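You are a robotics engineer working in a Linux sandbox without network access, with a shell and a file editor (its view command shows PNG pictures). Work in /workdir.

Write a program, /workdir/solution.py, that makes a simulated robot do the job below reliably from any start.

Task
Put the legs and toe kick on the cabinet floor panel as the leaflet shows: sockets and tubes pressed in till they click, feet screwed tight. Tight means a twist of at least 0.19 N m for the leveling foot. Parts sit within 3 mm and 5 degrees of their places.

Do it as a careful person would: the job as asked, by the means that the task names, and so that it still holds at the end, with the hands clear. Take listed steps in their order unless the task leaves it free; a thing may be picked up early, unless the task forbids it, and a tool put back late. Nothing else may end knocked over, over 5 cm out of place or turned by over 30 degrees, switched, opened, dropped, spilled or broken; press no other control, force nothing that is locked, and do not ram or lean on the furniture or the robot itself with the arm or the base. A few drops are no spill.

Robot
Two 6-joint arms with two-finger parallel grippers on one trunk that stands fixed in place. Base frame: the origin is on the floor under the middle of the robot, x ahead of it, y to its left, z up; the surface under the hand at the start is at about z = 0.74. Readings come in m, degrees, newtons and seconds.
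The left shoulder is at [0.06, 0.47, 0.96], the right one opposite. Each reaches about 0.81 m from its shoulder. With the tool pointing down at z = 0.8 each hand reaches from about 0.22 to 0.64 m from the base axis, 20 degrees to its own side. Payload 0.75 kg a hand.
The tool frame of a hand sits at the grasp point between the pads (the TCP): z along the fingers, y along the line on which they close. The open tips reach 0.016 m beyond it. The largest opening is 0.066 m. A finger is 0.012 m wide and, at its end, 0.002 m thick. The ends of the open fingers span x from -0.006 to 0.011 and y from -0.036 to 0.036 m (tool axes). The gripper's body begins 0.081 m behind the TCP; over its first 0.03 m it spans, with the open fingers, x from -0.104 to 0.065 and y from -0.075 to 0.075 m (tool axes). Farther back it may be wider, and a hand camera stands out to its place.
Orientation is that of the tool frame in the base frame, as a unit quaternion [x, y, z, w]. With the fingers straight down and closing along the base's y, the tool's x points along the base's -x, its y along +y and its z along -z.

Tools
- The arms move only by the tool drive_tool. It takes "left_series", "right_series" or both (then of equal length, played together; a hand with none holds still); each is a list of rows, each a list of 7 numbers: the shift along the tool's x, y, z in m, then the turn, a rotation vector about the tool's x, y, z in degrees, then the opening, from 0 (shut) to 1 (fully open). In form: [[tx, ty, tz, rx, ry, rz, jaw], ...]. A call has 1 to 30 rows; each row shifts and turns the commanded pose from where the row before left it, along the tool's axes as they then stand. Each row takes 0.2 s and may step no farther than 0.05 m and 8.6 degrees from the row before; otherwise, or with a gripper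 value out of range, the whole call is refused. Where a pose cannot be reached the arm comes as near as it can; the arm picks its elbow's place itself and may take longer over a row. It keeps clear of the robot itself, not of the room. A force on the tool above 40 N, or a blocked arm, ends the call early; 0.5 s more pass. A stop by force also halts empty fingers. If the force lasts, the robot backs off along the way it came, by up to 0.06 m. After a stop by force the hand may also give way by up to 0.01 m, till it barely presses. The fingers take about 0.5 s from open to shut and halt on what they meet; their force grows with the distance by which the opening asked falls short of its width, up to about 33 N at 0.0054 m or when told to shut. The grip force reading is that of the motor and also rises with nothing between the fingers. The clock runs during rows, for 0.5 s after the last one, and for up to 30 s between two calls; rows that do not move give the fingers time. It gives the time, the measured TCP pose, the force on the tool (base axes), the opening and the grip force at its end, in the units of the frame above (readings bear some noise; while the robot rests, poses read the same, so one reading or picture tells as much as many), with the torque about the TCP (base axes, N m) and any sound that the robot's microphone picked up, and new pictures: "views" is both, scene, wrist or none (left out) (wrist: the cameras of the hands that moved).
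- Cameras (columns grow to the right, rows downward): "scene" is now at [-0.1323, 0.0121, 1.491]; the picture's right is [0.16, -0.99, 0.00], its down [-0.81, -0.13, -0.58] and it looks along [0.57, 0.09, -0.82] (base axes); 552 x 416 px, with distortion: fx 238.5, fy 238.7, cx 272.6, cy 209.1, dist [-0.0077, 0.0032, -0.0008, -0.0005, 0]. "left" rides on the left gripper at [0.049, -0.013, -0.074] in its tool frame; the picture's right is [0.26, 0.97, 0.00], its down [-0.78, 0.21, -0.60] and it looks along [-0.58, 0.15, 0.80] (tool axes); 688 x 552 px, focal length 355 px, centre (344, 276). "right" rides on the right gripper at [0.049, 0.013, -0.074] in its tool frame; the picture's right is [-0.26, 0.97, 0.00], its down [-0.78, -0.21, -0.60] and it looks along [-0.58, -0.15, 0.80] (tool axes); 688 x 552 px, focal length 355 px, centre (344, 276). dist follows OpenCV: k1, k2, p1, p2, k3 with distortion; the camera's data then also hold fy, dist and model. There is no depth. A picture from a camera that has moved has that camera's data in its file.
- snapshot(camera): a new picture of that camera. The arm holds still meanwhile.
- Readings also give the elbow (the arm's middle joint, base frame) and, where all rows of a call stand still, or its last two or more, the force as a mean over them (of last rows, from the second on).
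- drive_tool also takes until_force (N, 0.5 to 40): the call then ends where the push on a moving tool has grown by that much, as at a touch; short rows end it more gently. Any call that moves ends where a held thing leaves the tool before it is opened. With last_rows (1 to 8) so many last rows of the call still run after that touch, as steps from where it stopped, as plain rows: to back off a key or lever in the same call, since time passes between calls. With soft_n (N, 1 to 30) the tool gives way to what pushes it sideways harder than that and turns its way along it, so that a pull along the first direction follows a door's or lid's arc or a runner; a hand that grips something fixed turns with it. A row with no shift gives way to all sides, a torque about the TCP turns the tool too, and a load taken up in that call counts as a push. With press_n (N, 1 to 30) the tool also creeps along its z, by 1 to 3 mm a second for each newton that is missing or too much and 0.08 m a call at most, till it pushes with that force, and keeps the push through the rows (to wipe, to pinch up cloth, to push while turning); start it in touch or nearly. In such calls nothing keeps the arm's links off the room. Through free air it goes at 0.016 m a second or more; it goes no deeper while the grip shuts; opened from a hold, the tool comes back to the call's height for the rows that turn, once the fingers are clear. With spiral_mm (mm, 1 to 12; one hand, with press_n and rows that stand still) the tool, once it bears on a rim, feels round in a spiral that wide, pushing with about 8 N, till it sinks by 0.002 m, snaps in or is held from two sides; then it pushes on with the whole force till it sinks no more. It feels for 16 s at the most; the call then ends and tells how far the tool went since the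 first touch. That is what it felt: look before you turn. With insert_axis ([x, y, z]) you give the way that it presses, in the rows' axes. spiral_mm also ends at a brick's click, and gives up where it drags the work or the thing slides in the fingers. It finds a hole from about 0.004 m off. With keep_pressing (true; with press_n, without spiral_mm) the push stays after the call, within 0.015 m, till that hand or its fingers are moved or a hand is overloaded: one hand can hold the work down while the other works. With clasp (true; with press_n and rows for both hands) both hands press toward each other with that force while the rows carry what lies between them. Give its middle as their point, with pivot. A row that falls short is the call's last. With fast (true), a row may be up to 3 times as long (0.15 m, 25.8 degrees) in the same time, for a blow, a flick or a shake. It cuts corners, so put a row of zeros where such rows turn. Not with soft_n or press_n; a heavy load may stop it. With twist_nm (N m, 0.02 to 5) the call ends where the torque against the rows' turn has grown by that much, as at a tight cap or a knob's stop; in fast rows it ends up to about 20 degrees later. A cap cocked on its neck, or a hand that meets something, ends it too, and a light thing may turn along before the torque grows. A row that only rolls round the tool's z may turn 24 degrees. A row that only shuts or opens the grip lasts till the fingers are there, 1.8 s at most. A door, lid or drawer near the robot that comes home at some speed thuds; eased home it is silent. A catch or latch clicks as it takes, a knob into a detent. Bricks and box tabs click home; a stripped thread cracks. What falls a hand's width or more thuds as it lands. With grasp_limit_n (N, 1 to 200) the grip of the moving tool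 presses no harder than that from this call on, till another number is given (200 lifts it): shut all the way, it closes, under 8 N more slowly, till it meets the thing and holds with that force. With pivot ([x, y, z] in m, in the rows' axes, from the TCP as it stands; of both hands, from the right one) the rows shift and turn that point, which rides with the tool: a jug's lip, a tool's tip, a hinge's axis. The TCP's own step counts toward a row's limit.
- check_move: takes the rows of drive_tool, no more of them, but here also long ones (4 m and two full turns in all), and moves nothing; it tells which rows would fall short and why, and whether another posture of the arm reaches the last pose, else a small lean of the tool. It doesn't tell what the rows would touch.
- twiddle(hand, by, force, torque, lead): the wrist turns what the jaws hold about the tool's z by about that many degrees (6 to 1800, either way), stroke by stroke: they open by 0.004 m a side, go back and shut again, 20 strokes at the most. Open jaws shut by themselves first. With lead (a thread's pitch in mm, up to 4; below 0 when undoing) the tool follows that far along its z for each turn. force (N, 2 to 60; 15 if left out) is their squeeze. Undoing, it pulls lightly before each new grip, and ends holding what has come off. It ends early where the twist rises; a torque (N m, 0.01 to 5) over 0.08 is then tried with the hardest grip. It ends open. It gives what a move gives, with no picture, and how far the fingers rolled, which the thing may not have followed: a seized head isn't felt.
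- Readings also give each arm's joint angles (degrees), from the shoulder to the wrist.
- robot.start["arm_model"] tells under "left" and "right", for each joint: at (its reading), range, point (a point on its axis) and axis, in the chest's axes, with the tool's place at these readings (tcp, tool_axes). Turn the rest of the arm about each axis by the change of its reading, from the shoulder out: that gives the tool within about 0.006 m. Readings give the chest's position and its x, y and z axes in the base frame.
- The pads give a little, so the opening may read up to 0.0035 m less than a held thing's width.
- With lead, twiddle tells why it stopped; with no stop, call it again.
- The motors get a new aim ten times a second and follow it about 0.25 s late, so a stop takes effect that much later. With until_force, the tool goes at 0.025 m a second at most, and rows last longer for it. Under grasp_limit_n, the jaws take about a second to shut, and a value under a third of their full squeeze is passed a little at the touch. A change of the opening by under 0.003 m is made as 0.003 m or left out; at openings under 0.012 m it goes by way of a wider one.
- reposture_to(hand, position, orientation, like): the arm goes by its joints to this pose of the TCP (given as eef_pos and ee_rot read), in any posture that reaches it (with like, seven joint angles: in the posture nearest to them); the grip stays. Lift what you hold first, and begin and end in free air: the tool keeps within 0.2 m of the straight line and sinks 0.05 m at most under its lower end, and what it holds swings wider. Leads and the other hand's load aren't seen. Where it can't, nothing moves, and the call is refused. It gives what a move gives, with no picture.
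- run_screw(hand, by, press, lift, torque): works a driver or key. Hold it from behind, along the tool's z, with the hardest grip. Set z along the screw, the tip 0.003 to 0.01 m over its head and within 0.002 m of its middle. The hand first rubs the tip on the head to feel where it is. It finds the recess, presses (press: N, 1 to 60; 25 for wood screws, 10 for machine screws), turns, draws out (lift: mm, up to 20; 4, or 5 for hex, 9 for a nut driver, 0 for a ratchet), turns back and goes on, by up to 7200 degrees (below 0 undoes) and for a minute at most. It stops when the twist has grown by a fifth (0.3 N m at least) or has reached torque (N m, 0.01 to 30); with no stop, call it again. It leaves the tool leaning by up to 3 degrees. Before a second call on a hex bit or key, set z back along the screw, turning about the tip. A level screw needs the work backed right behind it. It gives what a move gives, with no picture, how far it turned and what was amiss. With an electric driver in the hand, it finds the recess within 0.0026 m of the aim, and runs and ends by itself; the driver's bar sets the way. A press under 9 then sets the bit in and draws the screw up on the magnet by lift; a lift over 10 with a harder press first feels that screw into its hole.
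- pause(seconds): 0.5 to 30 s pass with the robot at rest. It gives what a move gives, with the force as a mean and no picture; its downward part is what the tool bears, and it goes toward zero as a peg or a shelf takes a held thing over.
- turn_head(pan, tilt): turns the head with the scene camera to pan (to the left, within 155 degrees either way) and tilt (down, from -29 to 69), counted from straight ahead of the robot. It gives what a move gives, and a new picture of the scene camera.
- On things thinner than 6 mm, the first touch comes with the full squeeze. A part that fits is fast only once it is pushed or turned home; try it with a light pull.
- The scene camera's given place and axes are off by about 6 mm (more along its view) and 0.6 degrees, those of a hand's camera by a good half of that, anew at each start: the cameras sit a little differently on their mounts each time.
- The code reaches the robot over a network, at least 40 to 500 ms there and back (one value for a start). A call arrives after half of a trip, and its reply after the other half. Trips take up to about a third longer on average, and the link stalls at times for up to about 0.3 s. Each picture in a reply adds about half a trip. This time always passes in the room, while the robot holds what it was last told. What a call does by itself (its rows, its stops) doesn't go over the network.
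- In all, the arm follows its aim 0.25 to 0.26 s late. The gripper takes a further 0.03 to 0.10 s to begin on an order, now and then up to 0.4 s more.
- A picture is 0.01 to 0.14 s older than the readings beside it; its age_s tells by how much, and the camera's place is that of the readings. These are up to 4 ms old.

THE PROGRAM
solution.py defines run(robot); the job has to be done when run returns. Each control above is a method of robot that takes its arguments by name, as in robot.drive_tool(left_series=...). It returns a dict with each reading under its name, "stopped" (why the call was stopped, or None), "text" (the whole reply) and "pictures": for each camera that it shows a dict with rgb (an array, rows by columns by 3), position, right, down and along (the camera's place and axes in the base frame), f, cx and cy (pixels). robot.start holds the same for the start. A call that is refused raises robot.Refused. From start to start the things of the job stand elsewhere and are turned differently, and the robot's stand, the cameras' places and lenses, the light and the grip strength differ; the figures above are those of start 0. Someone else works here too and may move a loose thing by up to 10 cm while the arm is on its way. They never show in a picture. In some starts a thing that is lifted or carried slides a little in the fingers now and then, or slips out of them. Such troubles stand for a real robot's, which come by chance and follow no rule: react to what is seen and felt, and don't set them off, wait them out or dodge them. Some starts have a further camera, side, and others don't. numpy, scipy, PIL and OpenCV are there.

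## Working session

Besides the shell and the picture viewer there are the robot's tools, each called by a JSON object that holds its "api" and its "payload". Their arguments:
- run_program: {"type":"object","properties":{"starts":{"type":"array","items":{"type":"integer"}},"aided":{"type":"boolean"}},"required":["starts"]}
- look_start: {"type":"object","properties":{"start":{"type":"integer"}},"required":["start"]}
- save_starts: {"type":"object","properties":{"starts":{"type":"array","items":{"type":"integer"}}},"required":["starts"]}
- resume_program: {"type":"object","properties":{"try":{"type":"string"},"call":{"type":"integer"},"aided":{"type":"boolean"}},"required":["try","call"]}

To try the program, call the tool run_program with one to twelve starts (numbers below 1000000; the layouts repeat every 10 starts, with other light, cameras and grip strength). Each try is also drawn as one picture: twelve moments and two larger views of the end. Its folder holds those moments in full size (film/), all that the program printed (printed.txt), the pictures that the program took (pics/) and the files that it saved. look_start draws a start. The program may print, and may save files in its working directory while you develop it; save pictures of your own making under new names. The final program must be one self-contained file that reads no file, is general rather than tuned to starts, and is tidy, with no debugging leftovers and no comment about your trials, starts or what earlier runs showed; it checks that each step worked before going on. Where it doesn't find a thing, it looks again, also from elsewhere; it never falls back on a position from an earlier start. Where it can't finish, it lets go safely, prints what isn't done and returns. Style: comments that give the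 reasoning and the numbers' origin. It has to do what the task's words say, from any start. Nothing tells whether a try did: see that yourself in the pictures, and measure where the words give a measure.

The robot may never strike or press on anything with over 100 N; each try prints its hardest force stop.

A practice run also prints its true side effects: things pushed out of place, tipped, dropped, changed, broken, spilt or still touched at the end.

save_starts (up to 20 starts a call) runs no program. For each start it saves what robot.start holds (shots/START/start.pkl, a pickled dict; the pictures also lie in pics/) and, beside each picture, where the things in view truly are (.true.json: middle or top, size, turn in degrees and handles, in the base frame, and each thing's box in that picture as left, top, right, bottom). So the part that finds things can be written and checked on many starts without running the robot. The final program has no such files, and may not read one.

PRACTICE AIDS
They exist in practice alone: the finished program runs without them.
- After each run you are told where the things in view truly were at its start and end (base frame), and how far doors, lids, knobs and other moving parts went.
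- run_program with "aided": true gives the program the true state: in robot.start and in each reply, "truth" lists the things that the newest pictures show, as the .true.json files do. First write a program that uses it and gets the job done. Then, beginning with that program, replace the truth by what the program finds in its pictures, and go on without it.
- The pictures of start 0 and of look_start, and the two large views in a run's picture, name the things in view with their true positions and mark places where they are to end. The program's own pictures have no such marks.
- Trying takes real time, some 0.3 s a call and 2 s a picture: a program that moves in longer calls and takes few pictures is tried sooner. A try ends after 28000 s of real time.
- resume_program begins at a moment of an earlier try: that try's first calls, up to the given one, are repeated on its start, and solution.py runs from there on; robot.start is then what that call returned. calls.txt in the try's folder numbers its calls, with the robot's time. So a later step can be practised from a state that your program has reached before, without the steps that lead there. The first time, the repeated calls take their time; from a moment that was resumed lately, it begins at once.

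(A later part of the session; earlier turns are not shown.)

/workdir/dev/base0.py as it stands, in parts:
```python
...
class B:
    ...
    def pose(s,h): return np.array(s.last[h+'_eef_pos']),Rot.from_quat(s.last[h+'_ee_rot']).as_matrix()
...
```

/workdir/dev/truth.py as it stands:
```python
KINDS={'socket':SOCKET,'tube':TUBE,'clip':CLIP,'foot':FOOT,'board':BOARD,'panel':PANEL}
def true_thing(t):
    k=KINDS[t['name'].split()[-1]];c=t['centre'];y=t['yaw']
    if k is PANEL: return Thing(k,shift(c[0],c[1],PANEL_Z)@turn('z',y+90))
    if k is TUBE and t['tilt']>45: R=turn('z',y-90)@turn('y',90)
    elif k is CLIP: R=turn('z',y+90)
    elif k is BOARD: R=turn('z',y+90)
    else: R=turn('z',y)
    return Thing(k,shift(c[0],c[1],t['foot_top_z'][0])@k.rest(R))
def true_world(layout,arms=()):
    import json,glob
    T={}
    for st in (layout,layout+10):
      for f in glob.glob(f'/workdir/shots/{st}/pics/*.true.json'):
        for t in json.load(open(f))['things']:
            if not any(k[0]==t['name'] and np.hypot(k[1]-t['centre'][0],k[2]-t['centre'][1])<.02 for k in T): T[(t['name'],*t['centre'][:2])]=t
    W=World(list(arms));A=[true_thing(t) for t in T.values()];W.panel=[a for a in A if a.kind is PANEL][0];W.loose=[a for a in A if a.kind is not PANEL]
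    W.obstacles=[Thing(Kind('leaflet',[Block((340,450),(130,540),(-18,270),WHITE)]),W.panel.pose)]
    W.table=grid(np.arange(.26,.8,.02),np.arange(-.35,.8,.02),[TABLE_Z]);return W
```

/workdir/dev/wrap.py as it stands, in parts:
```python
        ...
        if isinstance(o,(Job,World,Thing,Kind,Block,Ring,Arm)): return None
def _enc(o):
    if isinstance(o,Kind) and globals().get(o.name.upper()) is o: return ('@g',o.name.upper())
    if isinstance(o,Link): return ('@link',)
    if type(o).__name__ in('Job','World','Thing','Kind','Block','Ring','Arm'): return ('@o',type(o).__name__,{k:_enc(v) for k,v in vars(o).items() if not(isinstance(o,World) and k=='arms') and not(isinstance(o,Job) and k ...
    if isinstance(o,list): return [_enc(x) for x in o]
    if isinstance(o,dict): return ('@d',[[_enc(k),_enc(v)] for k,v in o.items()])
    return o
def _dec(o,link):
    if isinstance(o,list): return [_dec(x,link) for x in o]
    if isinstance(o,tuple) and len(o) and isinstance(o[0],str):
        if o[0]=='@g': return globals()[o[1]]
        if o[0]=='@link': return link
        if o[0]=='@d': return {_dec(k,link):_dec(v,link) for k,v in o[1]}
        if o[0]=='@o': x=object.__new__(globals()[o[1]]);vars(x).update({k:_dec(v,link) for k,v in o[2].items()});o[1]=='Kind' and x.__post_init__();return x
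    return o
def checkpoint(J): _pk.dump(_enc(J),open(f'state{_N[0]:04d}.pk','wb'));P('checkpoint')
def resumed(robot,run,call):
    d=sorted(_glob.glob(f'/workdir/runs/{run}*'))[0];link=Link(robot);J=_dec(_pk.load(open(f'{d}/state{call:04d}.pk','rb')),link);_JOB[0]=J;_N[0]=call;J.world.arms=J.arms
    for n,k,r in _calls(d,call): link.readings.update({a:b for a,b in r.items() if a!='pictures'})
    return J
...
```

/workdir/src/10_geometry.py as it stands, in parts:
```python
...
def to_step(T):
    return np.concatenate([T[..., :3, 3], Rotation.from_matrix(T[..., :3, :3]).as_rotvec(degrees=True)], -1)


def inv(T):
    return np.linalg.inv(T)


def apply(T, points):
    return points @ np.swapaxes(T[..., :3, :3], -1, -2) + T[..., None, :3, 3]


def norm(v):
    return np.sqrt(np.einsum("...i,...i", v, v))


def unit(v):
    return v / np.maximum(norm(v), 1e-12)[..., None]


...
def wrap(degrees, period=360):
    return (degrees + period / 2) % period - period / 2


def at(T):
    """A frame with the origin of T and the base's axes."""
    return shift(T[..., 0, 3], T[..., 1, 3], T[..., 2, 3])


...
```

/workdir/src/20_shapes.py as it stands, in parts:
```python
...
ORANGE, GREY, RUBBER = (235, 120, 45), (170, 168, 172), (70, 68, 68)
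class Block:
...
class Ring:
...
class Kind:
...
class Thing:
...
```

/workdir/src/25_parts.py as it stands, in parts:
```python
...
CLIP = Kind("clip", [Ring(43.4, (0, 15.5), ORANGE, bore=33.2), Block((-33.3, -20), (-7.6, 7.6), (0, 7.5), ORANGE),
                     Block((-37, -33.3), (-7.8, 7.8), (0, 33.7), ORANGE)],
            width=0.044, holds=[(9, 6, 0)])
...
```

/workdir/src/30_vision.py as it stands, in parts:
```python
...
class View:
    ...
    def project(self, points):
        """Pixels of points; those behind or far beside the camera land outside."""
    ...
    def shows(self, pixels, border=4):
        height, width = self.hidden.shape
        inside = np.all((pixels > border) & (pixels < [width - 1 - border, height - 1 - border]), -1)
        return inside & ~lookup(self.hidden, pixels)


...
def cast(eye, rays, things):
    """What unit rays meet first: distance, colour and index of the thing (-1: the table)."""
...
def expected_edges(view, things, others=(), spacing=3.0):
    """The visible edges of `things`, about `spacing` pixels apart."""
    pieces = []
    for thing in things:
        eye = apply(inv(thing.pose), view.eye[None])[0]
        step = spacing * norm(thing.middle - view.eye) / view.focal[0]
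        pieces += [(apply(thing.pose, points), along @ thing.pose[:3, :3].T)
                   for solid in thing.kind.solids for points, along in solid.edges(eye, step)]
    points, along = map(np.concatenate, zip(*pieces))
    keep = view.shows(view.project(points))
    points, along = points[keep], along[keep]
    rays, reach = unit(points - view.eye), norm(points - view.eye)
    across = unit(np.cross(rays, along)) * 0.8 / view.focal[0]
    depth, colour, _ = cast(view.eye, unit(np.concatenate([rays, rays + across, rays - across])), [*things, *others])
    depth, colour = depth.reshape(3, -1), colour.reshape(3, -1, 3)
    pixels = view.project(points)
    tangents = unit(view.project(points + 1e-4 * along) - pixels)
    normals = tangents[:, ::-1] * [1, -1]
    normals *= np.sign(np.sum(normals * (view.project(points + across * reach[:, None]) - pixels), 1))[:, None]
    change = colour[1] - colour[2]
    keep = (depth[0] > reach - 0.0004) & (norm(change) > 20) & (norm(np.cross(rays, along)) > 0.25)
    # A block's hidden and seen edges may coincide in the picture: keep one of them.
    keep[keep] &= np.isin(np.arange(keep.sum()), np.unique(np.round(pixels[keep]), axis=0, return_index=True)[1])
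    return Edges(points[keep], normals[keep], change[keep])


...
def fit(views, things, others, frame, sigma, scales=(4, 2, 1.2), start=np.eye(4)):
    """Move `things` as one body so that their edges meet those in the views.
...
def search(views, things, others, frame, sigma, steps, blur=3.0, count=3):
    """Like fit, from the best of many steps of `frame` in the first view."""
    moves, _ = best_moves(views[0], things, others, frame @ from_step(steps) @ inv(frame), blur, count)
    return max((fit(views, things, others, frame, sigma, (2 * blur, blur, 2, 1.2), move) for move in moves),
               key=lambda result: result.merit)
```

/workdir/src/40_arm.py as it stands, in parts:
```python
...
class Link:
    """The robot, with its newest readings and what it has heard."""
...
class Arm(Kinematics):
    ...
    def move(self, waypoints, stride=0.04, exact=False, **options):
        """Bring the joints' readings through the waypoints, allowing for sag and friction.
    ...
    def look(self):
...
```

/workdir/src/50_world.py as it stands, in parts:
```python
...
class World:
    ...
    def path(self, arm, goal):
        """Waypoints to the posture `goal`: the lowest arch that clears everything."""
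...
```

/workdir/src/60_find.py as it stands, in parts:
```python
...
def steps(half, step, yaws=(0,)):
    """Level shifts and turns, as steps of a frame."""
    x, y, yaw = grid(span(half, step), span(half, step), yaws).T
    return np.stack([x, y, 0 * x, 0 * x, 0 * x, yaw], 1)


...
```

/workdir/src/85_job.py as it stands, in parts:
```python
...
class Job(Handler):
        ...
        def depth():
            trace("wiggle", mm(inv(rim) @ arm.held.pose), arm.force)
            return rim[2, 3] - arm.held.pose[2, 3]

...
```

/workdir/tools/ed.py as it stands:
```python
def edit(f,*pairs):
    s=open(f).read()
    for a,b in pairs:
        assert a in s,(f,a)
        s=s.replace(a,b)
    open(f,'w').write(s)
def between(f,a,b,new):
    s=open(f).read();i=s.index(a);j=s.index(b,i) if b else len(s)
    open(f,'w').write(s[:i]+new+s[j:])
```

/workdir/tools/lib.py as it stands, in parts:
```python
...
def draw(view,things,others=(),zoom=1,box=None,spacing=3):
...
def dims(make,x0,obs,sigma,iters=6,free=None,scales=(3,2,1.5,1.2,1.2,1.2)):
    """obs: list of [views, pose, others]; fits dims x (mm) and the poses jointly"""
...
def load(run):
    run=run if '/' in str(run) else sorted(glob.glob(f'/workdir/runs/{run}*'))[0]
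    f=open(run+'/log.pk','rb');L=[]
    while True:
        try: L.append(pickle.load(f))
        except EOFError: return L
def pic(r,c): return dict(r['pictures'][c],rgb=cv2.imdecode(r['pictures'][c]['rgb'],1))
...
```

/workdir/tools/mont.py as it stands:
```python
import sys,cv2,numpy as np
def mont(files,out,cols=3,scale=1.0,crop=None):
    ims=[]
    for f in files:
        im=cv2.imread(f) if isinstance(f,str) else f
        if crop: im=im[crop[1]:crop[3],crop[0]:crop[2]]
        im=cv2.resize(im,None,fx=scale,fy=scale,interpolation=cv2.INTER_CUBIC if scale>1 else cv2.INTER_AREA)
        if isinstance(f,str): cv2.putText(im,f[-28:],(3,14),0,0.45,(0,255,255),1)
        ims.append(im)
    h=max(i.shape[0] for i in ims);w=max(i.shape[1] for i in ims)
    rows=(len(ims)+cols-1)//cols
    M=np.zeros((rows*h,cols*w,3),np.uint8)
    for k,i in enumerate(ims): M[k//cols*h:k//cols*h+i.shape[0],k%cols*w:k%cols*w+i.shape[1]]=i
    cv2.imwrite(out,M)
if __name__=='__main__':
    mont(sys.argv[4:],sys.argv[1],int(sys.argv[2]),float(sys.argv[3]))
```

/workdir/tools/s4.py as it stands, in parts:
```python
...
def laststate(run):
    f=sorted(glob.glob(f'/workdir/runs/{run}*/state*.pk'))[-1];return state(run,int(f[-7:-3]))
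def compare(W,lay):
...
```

View /tmp/m.png

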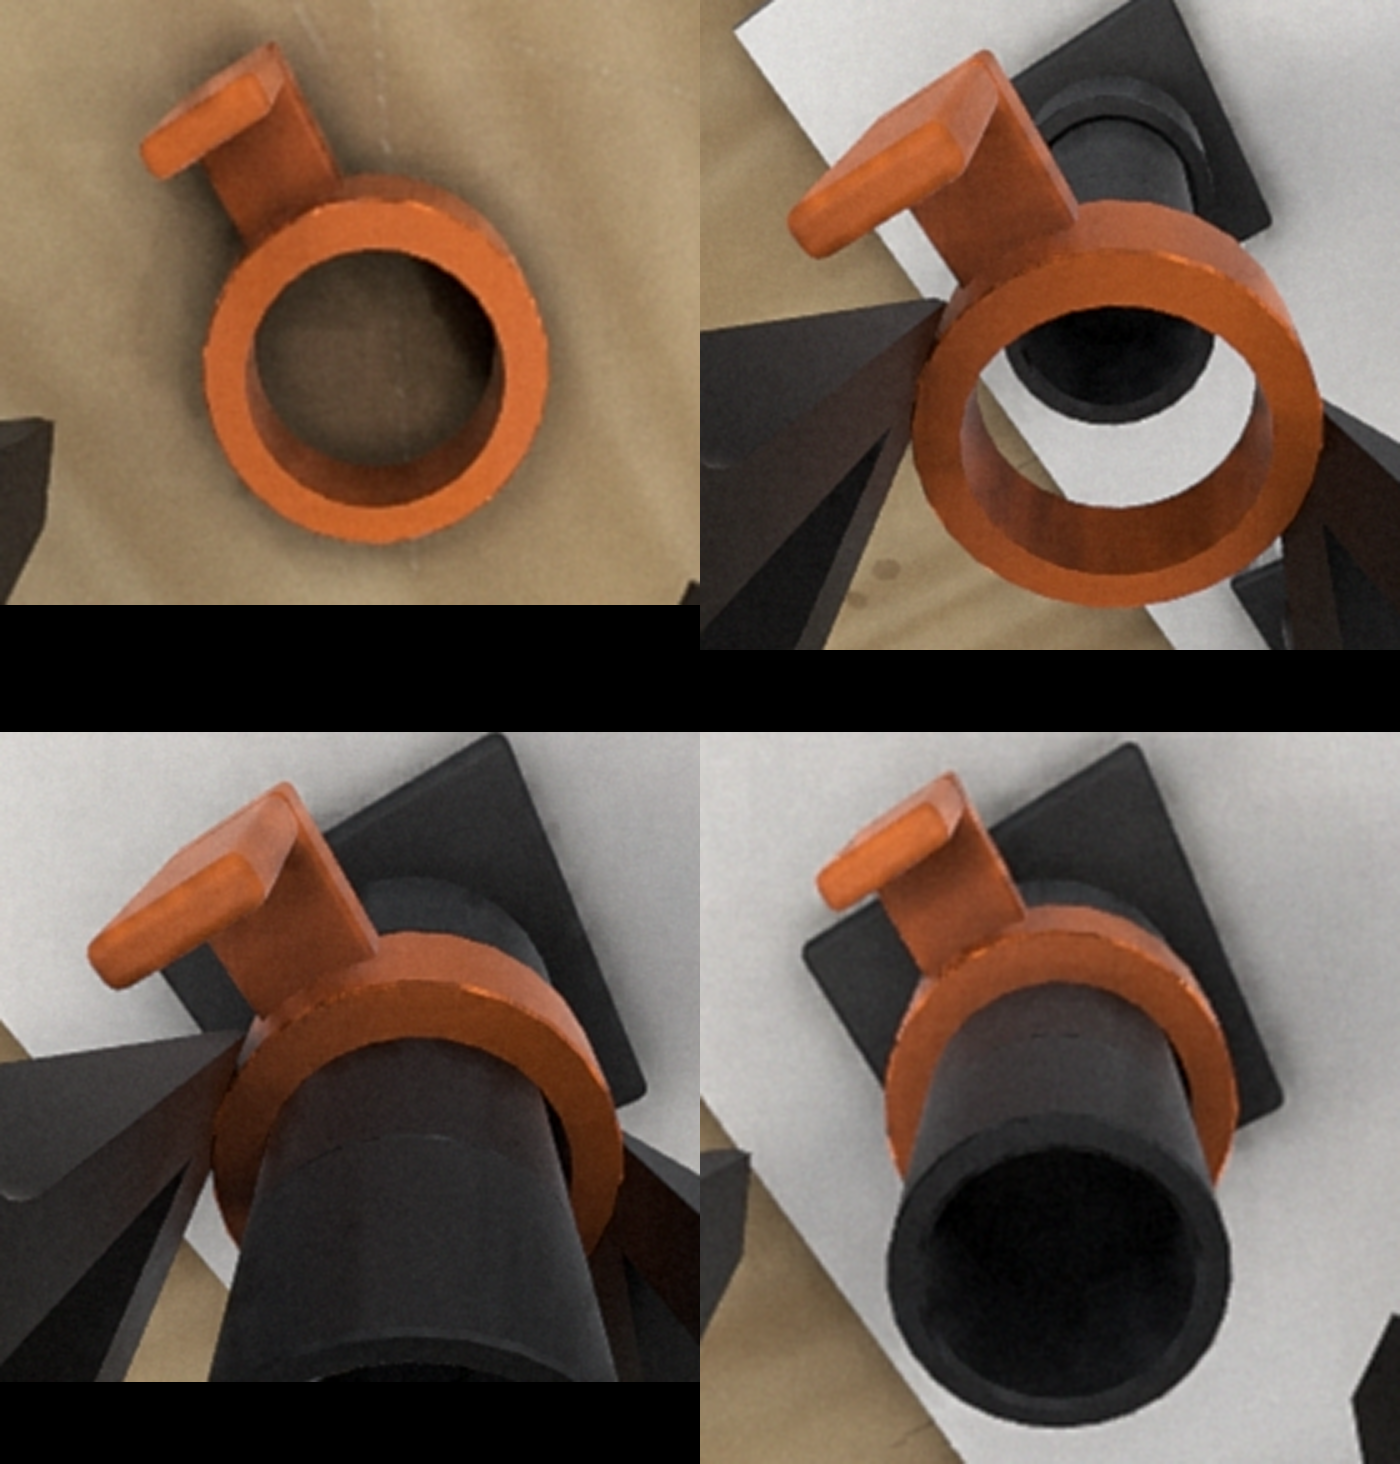

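```bash
cd /workdir && cat > tools/rp.py <<'EOF'
# replay helpers: J=state(run,call); v=view(J,n)
exec(open('/workdir/tools/lib.py').read())
exec(open('/workdir/dev/truth.py').read())
_w=open('/workdir/dev/wrap.py').read();exec(_w[_w.index('def _enc'):_w.index('def checkpoint')])
def mm(T): return (to_step(T)*[1000,1000,1000,1,1,1]).round(1)
_L={}
def log(run):
    if run not in _L: _L[run]={r['N']:(n,k,r) for n,k,r in load(run)}
    return _L[run]
class Fake:
    Refused=KeyError
    def __init__(s,run): s.L=log(run);s.start=s.L[min(s.L)][2];s.n=0
    def snapshot(s,camera): r=s.L[s.n][2];return dict(r,pictures={camera:pic(r,camera)})
def goto(J,n):
    R=J.link.robot;R.n=n
    for k in sorted(R.L):
        if k<=n: J.link.readings.update({a:b for a,b in R.L[k][2].items() if a!='pictures'})
def state(run,n):
    d=sorted(glob.glob(f'/workdir/runs/{run}*'))[0];f=[x for x in sorted(glob.glob(d+'/state*.pk')) if int(x[-7:-3])<=n][-1]
    J=_dec(pickle.load(open(f,'rb')),Link(Fake(run)));J.world.arms=J.arms;J.errors=(Trouble,KeyError);goto(J,n);return J
def view(J,n):
    goto(J,n);c=J.link.robot.L[n][1]['camera'];return J.arms[c=='right'].look()
def truths(run,n):
    t=log(run)[n][2].get('truth',[]);return t['things'] if isinstance(t,dict) else t
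EOF
cat > /tmp/z.py <<'EOF'
exec(open('tools/rp.py').read())
J=state('018',298);W=J.world;obs=[]
def make(x): return Kind('clip',[Ring(x[0],(0,x[1]),ORANGE,bore=x[2]),Block((-x[5],-20),(-x[3],x[3]),(0,x[4]),ORANGE),Block((-x[6],-x[5]),(-x[7],x[7]),(0,x[8]),ORANGE)])
for n in sorted(log('018')):
    nm,k,r=log('018')[n]
    if nm!='snapshot' or k['camera']=='scene' or not(36<n<58 or n>298): continue
    v=view(J,n)
    for t in truths('018',n):
        if 'clip' in t['name']:
            th=true_thing(t)
            if norm(th.middle-v.eye)>.3 or not v.shows(v.project(apply(th.pose,CLIP.corners))).any(): continue
            oth=W.assembly
            f=fit([v],[th],oth,at(th.pose),[.003,.003,.002,1,1,3],(8,4,2));print(n,t['centre'],t['tilt'],'%.2f'%f.share,int(f.found),mm(inv(at(th.pose))@f.move@at(th.pose)))
            if f.found>80: obs.append([[v],f.move@th.pose,oth])
x=dims(make,[43.4,15.5,33.2,7.6,7.5,33.3,37,7.8,33.7],obs,np.array([.003,.003,.002,1,1,3]),10,scales=(5,4,3,3,2,2,1.5,1.2))
mont([draw(o[0][0],[Thing(make(x),o[1])],o[2],500,'auto',5) for o in obs][:6],'/tmp/m.png',3)
EOF
python3 /tmp/z.py
```

```text
37 [0.587, 0.629, 0.757] 0 0.00 0 [0. 0. 0. 0. 0. 0.]
37 [0.587, 0.463, 0.757] 0 0.64 114 [ 1.2  9.8  1.2  0.4 -0.2  0.7]
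300 [0.587, 0.629, 0.757] 0 0.83 19 [ 1.6  5.1  3.  -0.2 -0.   0. ]
300 [0.587, 0.463, 0.757] 0 0.11 26 [ 1.6  1.6  1.3  0.1  0.3 -5.8]
307 [0.324, 0.096, 0.891] 1 0.09 37 [ 1.4  1.7  0.8  0.5 -0.3  2.5]
313 [0.327, 0.095, 0.809] 1 0.09 21 [ 1.   0.9 -0.8  0.1 -0.6  0.5]
319 [0.328, 0.095, 0.803] 0 0.20 31 [ 4.1  1.4  1.2  0.2  1.  -0.8]
321 [0.328, 0.095, 0.803] 0 0.24 36 [4.3 1.3 0.9 0.2 0.8 0.8]
330 [0.377, 0.235, 0.803] 0 0.50 253 [4.1 6.7 2.  0.9 0.  3.6]
339 [0.574, 0.68, 0.757] 0 0.06 6 [ 0.4  0.7 -0.4 -0.   0.   0. ]
dims [44.08 14.38 33.55  6.94  6.46 34.49 38.15  6.76 32.33] sd [0.36 0.17 0.28 0.11 0.44 0.28 0.3  0.1  0.46] share 0.71
```

View /tmp/m.png

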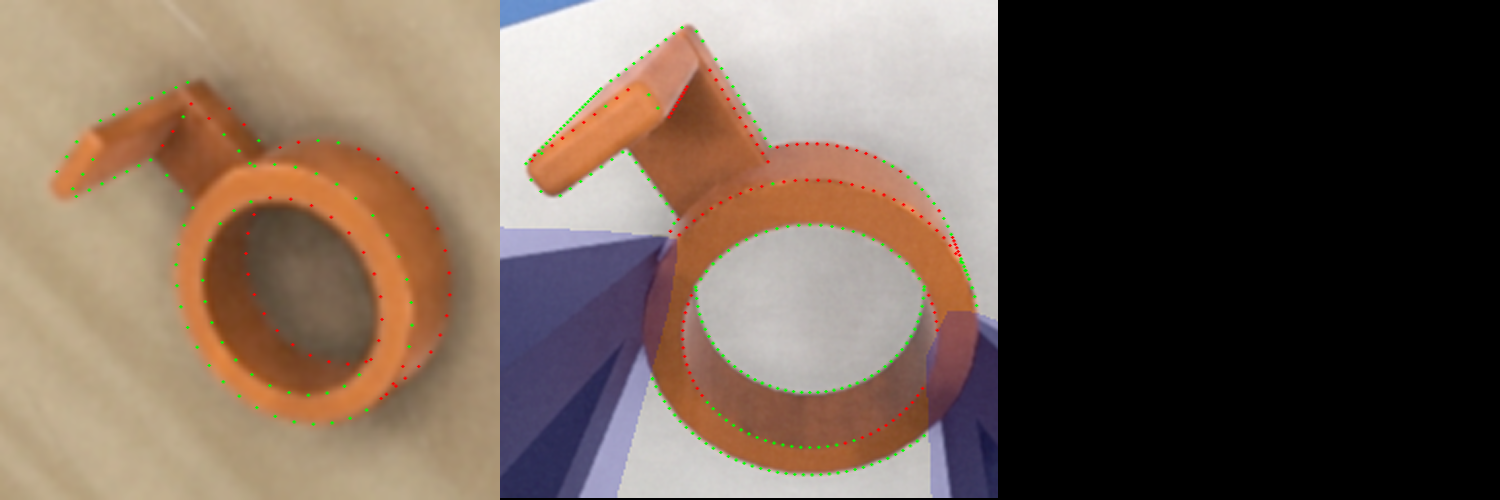

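```bash
cd /workdir && python3 - <<'EOF'
import json,glob,collections
S=collections.defaultdict(collections.Counter)
for f in glob.glob('shots/*/pics/*.true.json'):
    for t in json.load(open(f))['things']: S[t['name']][tuple(t['size'])]+=1
for k,v in S.items(): print(k,dict(v))
EOF
cat > /tmp/z.py <<'EOF'
exec(open('tools/rp.py').read())
J=state('018',298);W=J.world;obs=[]
def make(x): return Kind('clip',[Ring(x[0],(0,x[1]),ORANGE,bore=x[2]),Block((-x[5],-20),(-x[3],x[3]),(0,x[4]),ORANGE),Block((-x[6],-x[5]),(-x[7],x[7]),(0,x[8]),ORANGE)])
x0=[44,14.4,33.5,7,6.5,34,37.5,7,33]
for run,ns,st in (('018',[37,300,307,313,319,321,330],298),('017',[37],56)):
  J=state(run,st);W=J.world
  for n in ns:
    v=view(J,n);T=truths(run,n);P0=true_thing([t for t in truths(run,0) if 'panel' in t['name']][0]);D=W.panel.pose@inv(P0.pose)
    for t in T:
        if 'clip' in t['name']:
            th=Thing(make(x0),D@true_thing(t).pose)
            if norm(th.middle-v.eye)>.3 or not v.shows(v.project(apply(th.pose,CLIP.corners))).any(): continue
            oth=W.assembly
            f=search([v],[th],oth,at(th.pose),[.003,.003,.002,1,1,3],steps(.008,.001),4);print(n,t['centre'],t['tilt'],'%.2f'%f.share,int(f.found),mm(inv(at(th.pose))@f.move@at(th.pose)))
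            if f.found>80: obs.append([[v],f.move@th.pose,oth])
x=dims(make,x0,obs,np.array([.003,.003,.002,1,1,3]),10,scales=(5,4,3,3,2,2,1.5,1.2))
print([o[1][2,3].round(4) for o in obs])
mont([draw(o[0][0],[Thing(make(x),o[1])],o[2],500,'auto',5) for o in obs][:6],'/tmp/m.png',3)
EOF
python3 /tmp/z.py
```

```text
cabinet floor panel {(0.38, 0.26, 0.018): 60}
toe kick clip {(0.044, 0.059, 0.034): 120}
toe kick board {(0.38, 0.025, 0.098): 60}
leg socket {(0.056, 0.056, 0.039): 240}
leg tube {(0.032, 0.031, 0.085): 240}
leveling foot {(0.052, 0.051, 0.034): 240}
37 [0.587, 0.629, 0.757] 0 0.00 0 [0. 0. 0. 0. 0. 0.]
37 [0.587, 0.463, 0.757] 0 0.66 117 [-0.3  2.   0.4  0.2  0.  -0.7]
300 [0.587, 0.629, 0.757] 0 0.49 11 [-0.5  1.   0.6 -0.  -0.1  0. ]
300 [0.587, 0.463, 0.757] 0 0.49 126 [-0.   3.2 -0.4  1.  -0.3  0.1]
307 [0.324, 0.096, 0.891] 1 0.65 295 [ 4.1 -1.7  2.2  0.7  0.5 -0. ]
313 [0.327, 0.095, 0.809] 1 0.54 158 [ 3.5 -1.4  3.2  0.1 -0.7 -1. ]
319 [0.328, 0.095, 0.803] 0 0.75 124 [ 3.  -1.8  1.1 -0.3  0.6 -0. ]
321 [0.328, 0.095, 0.803] 0 0.71 114 [ 3.4 -1.7  0.6 -0.1  0.1  0.1]
330 [0.377, 0.235, 0.803] 0 0.63 319 [ 2.6 -1.2  2.   0.8  0.2  0.4]
37 [0.587, 0.629, 0.757] 0 0.00 0 [0. 0. 0. 0. 0. 0.]
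37 [0.587, 0.463, 0.757] 0 0.63 112 [-1.9  1.9  0.2  0.2 -0.2 -0.7]
dims [44.31 14.29 33.58  7.49  3.53 34.55 38.17  6.96 31.46] sd [0.2  0.1  0.15 0.06 0.28 0.16 0.17 0.08 0.31] share 0.67
[np.float64(0.7399), np.float64(0.7383), np.float64(0.8744), np.float64(0.7926), np.float64(0.7854), np.float64(0.7856), np.float64(0.7871), np.float64(0.7401)]
```

View /tmp/m.png

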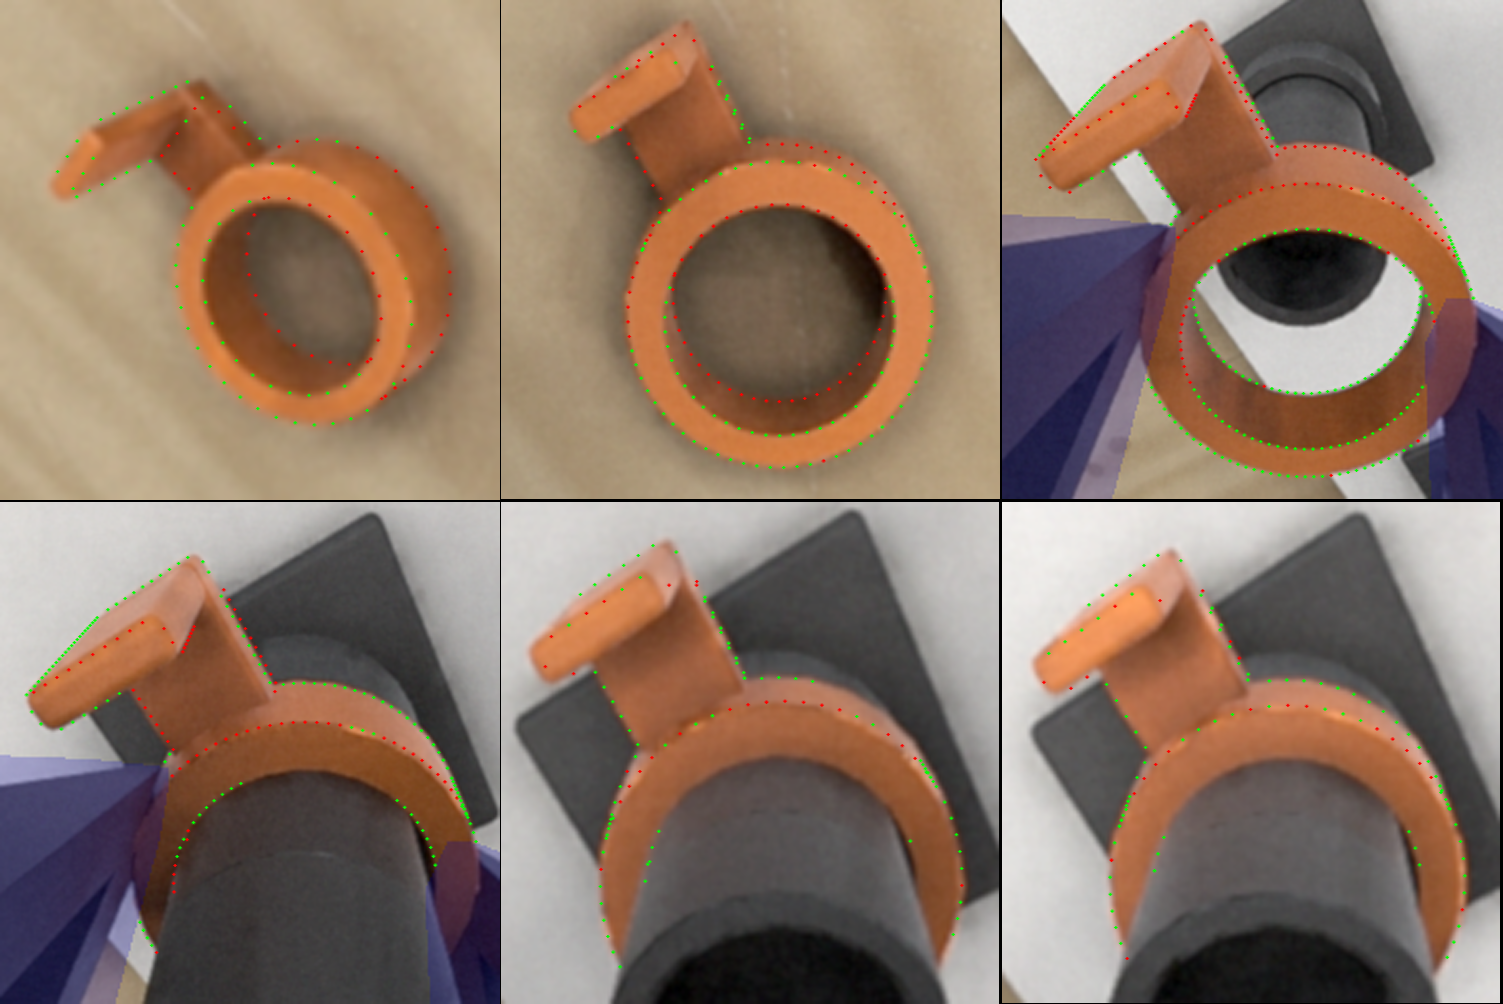

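```bash
cd /workdir && python3 - <<'EOF'
import sys;sys.path.insert(0,'tools')
from ed import *
edit('src/30_vision.py',("    depth, colour, _ = cast(view.eye, unit(np.concatenate([rays, rays + across","    depth, colour, owner = cast(view.eye, unit(np.concatenate([rays, rays + across"),
("    depth, colour = depth.reshape(3, -1), colour.reshape(3, -1, 3)\n","    depth, colour, owner = depth.reshape(3, -1), colour.reshape(3, -1, 3), owner.reshape(3, -1)\n"),
("    change = colour[1] - colour[2]\n","""    change = colour[1] - colour[2]
    # Two faces of one colour differ by their light alone, which the hand's shadow may even out.
    plain = (owner[1] == owner[2]) & (norm(unit(colour[1]) - unit(colour[2])) < 1e-3)
    change[plain] = unit(change[plain]) * np.minimum(norm(change[plain]), 55)[:, None]
"""))
EOF
sed -i 's/^def make(x).*/def make(x): return Kind("clip",[Ring(x[0],(0,x[1]),ORANGE,bore=x[2]),Block((-x[5],-20),(-x[3],x[3]),(0,x[4]),ORANGE),Block((-37,-x[5]),(-x[6],x[6]),(0,33.6),ORANGE)])/; s/^x0=.*/x0=[44,14.4,33.5,7.3,5,33.5,7.3]/' /tmp/z.py; python3 /tmp/z.py
```

```text
37 [0.587, 0.629, 0.757] 0 0.00 0 [0. 0. 0. 0. 0. 0.]
37 [0.587, 0.463, 0.757] 0 0.59 85 [-0.5  1.8  0.7  0.2  0.  -0.9]
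300 [0.587, 0.629, 0.757] 0 0.56 12 [-0.6  1.   0.6 -0.  -0.1  0. ]
300 [0.587, 0.463, 0.757] 0 0.37 78 [-0.2  2.8  0.1 -0.1 -0.1  1. ]
307 [0.324, 0.096, 0.891] 1 0.66 242 [ 4.6 -1.8  1.6  0.4  0.9  0.5]
313 [0.327, 0.095, 0.809] 1 0.54 130 [ 3.  -1.4  4.2 -0.1 -0.6 -0.1]
319 [0.328, 0.095, 0.803] 0 0.82 109 [ 3.4 -2.   0.3 -0.6 -0.2  0.2]
321 [0.328, 0.095, 0.803] 0 0.81 105 [ 3.5 -1.8  0.5 -0.2  0.2  0.3]
330 [0.377, 0.235, 0.803] 0 0.66 278 [ 3.1 -1.3  1.2  0.4 -1.5  1.3]
37 [0.587, 0.629, 0.757] 0 0.00 0 [0. 0. 0. 0. 0. 0.]
37 [0.587, 0.463, 0.757] 0 0.57 83 [-2.3  1.8  0.6  0.2 -0.2 -0.7]
dims [42.9  13.93 32.44  7.19  3.77 33.71  6.29] sd [0.04 0.08 0.04 0.05 0.29 0.04 0.07] share 0.77
[np.float64(0.7471), np.float64(0.8775), np.float64(0.7957), np.float64(0.7907), np.float64(0.7905), np.float64(0.7902), np.float64(0.7465)]
```

View /tmp/m.png

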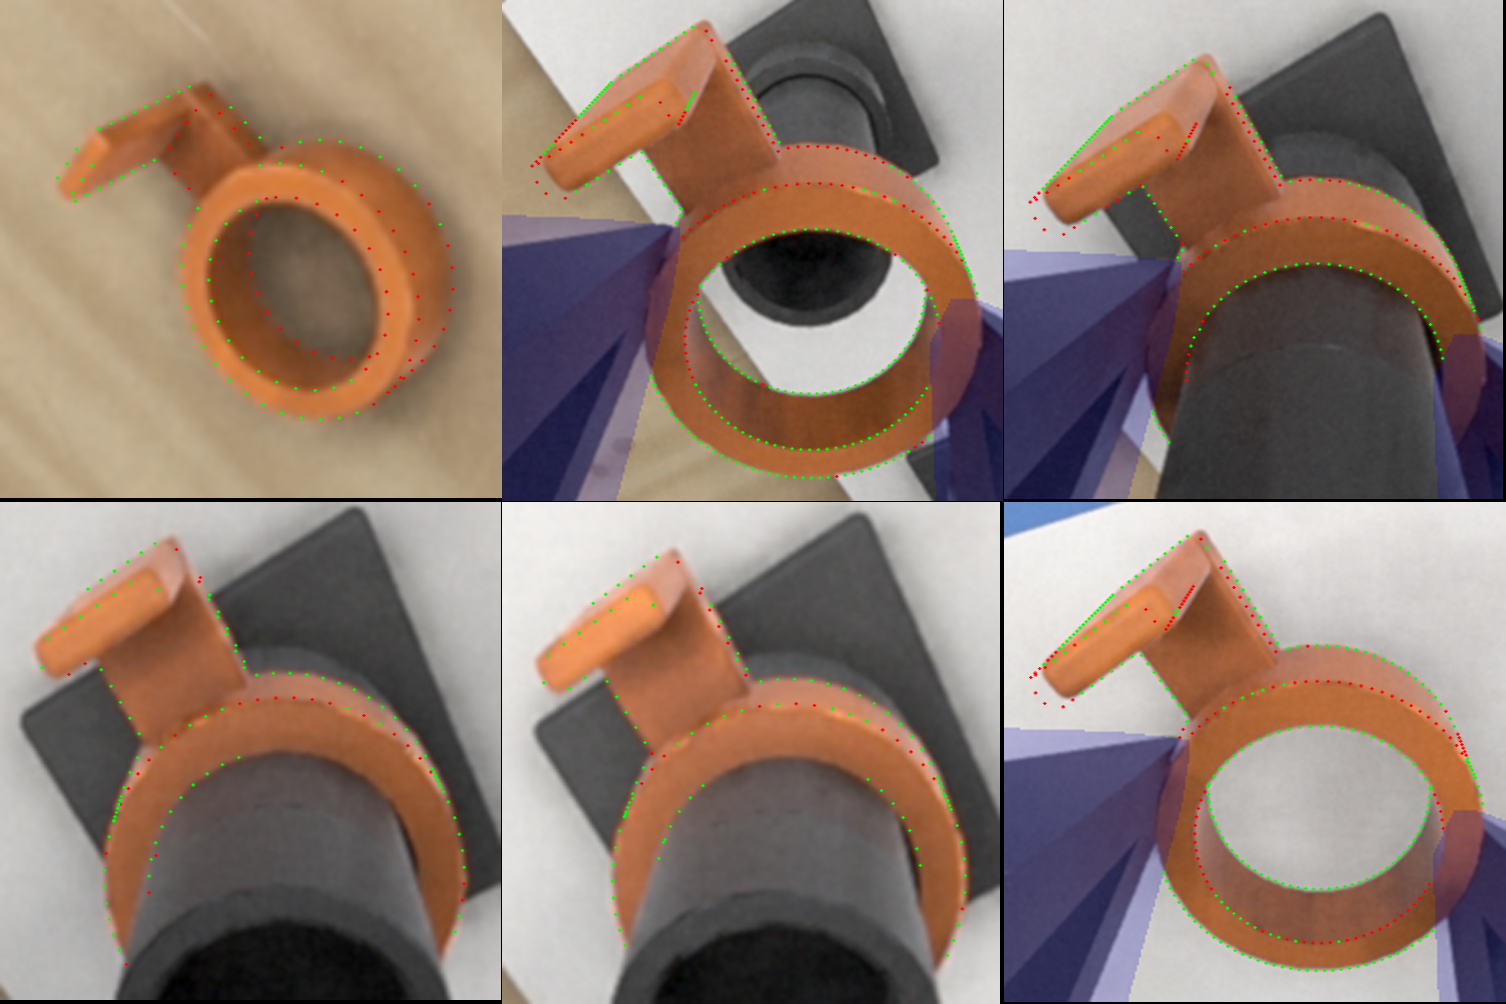

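```bash
cd /workdir && sed -i 's/^def make(x).*/def make(x): return Kind("clip",[Ring(43.9,(0,x[0]),ORANGE,bore=x[1]),Block((-x[5],-20),(-x[2],x[2]),(x[3],x[4]),ORANGE),Block((-x[6],-x[5]),(-x[7],x[7]),(x[3],x[8]),ORANGE)])/; s/^x0=.*/x0=[14.2,33.3,7.3,0,4,34.2,37.8,7,31.5]/; s/f.found>80/f.found>70/' /tmp/z.py; python3 /tmp/z.py | tail -2
```

```text
dims [14.12 33.27  7.61  2.24  3.26 34.35 37.88  6.55 31.42] sd [0.09 0.05 0.04 0.36 0.3  0.05 0.04 0.06 0.31] share 0.74
[np.float64(0.7427), np.float64(0.7397), np.float64(0.8754), np.float64(0.7938), np.float64(0.7871), np.float64(0.7871), np.float64(0.7881), np.float64(0.7428)]
```

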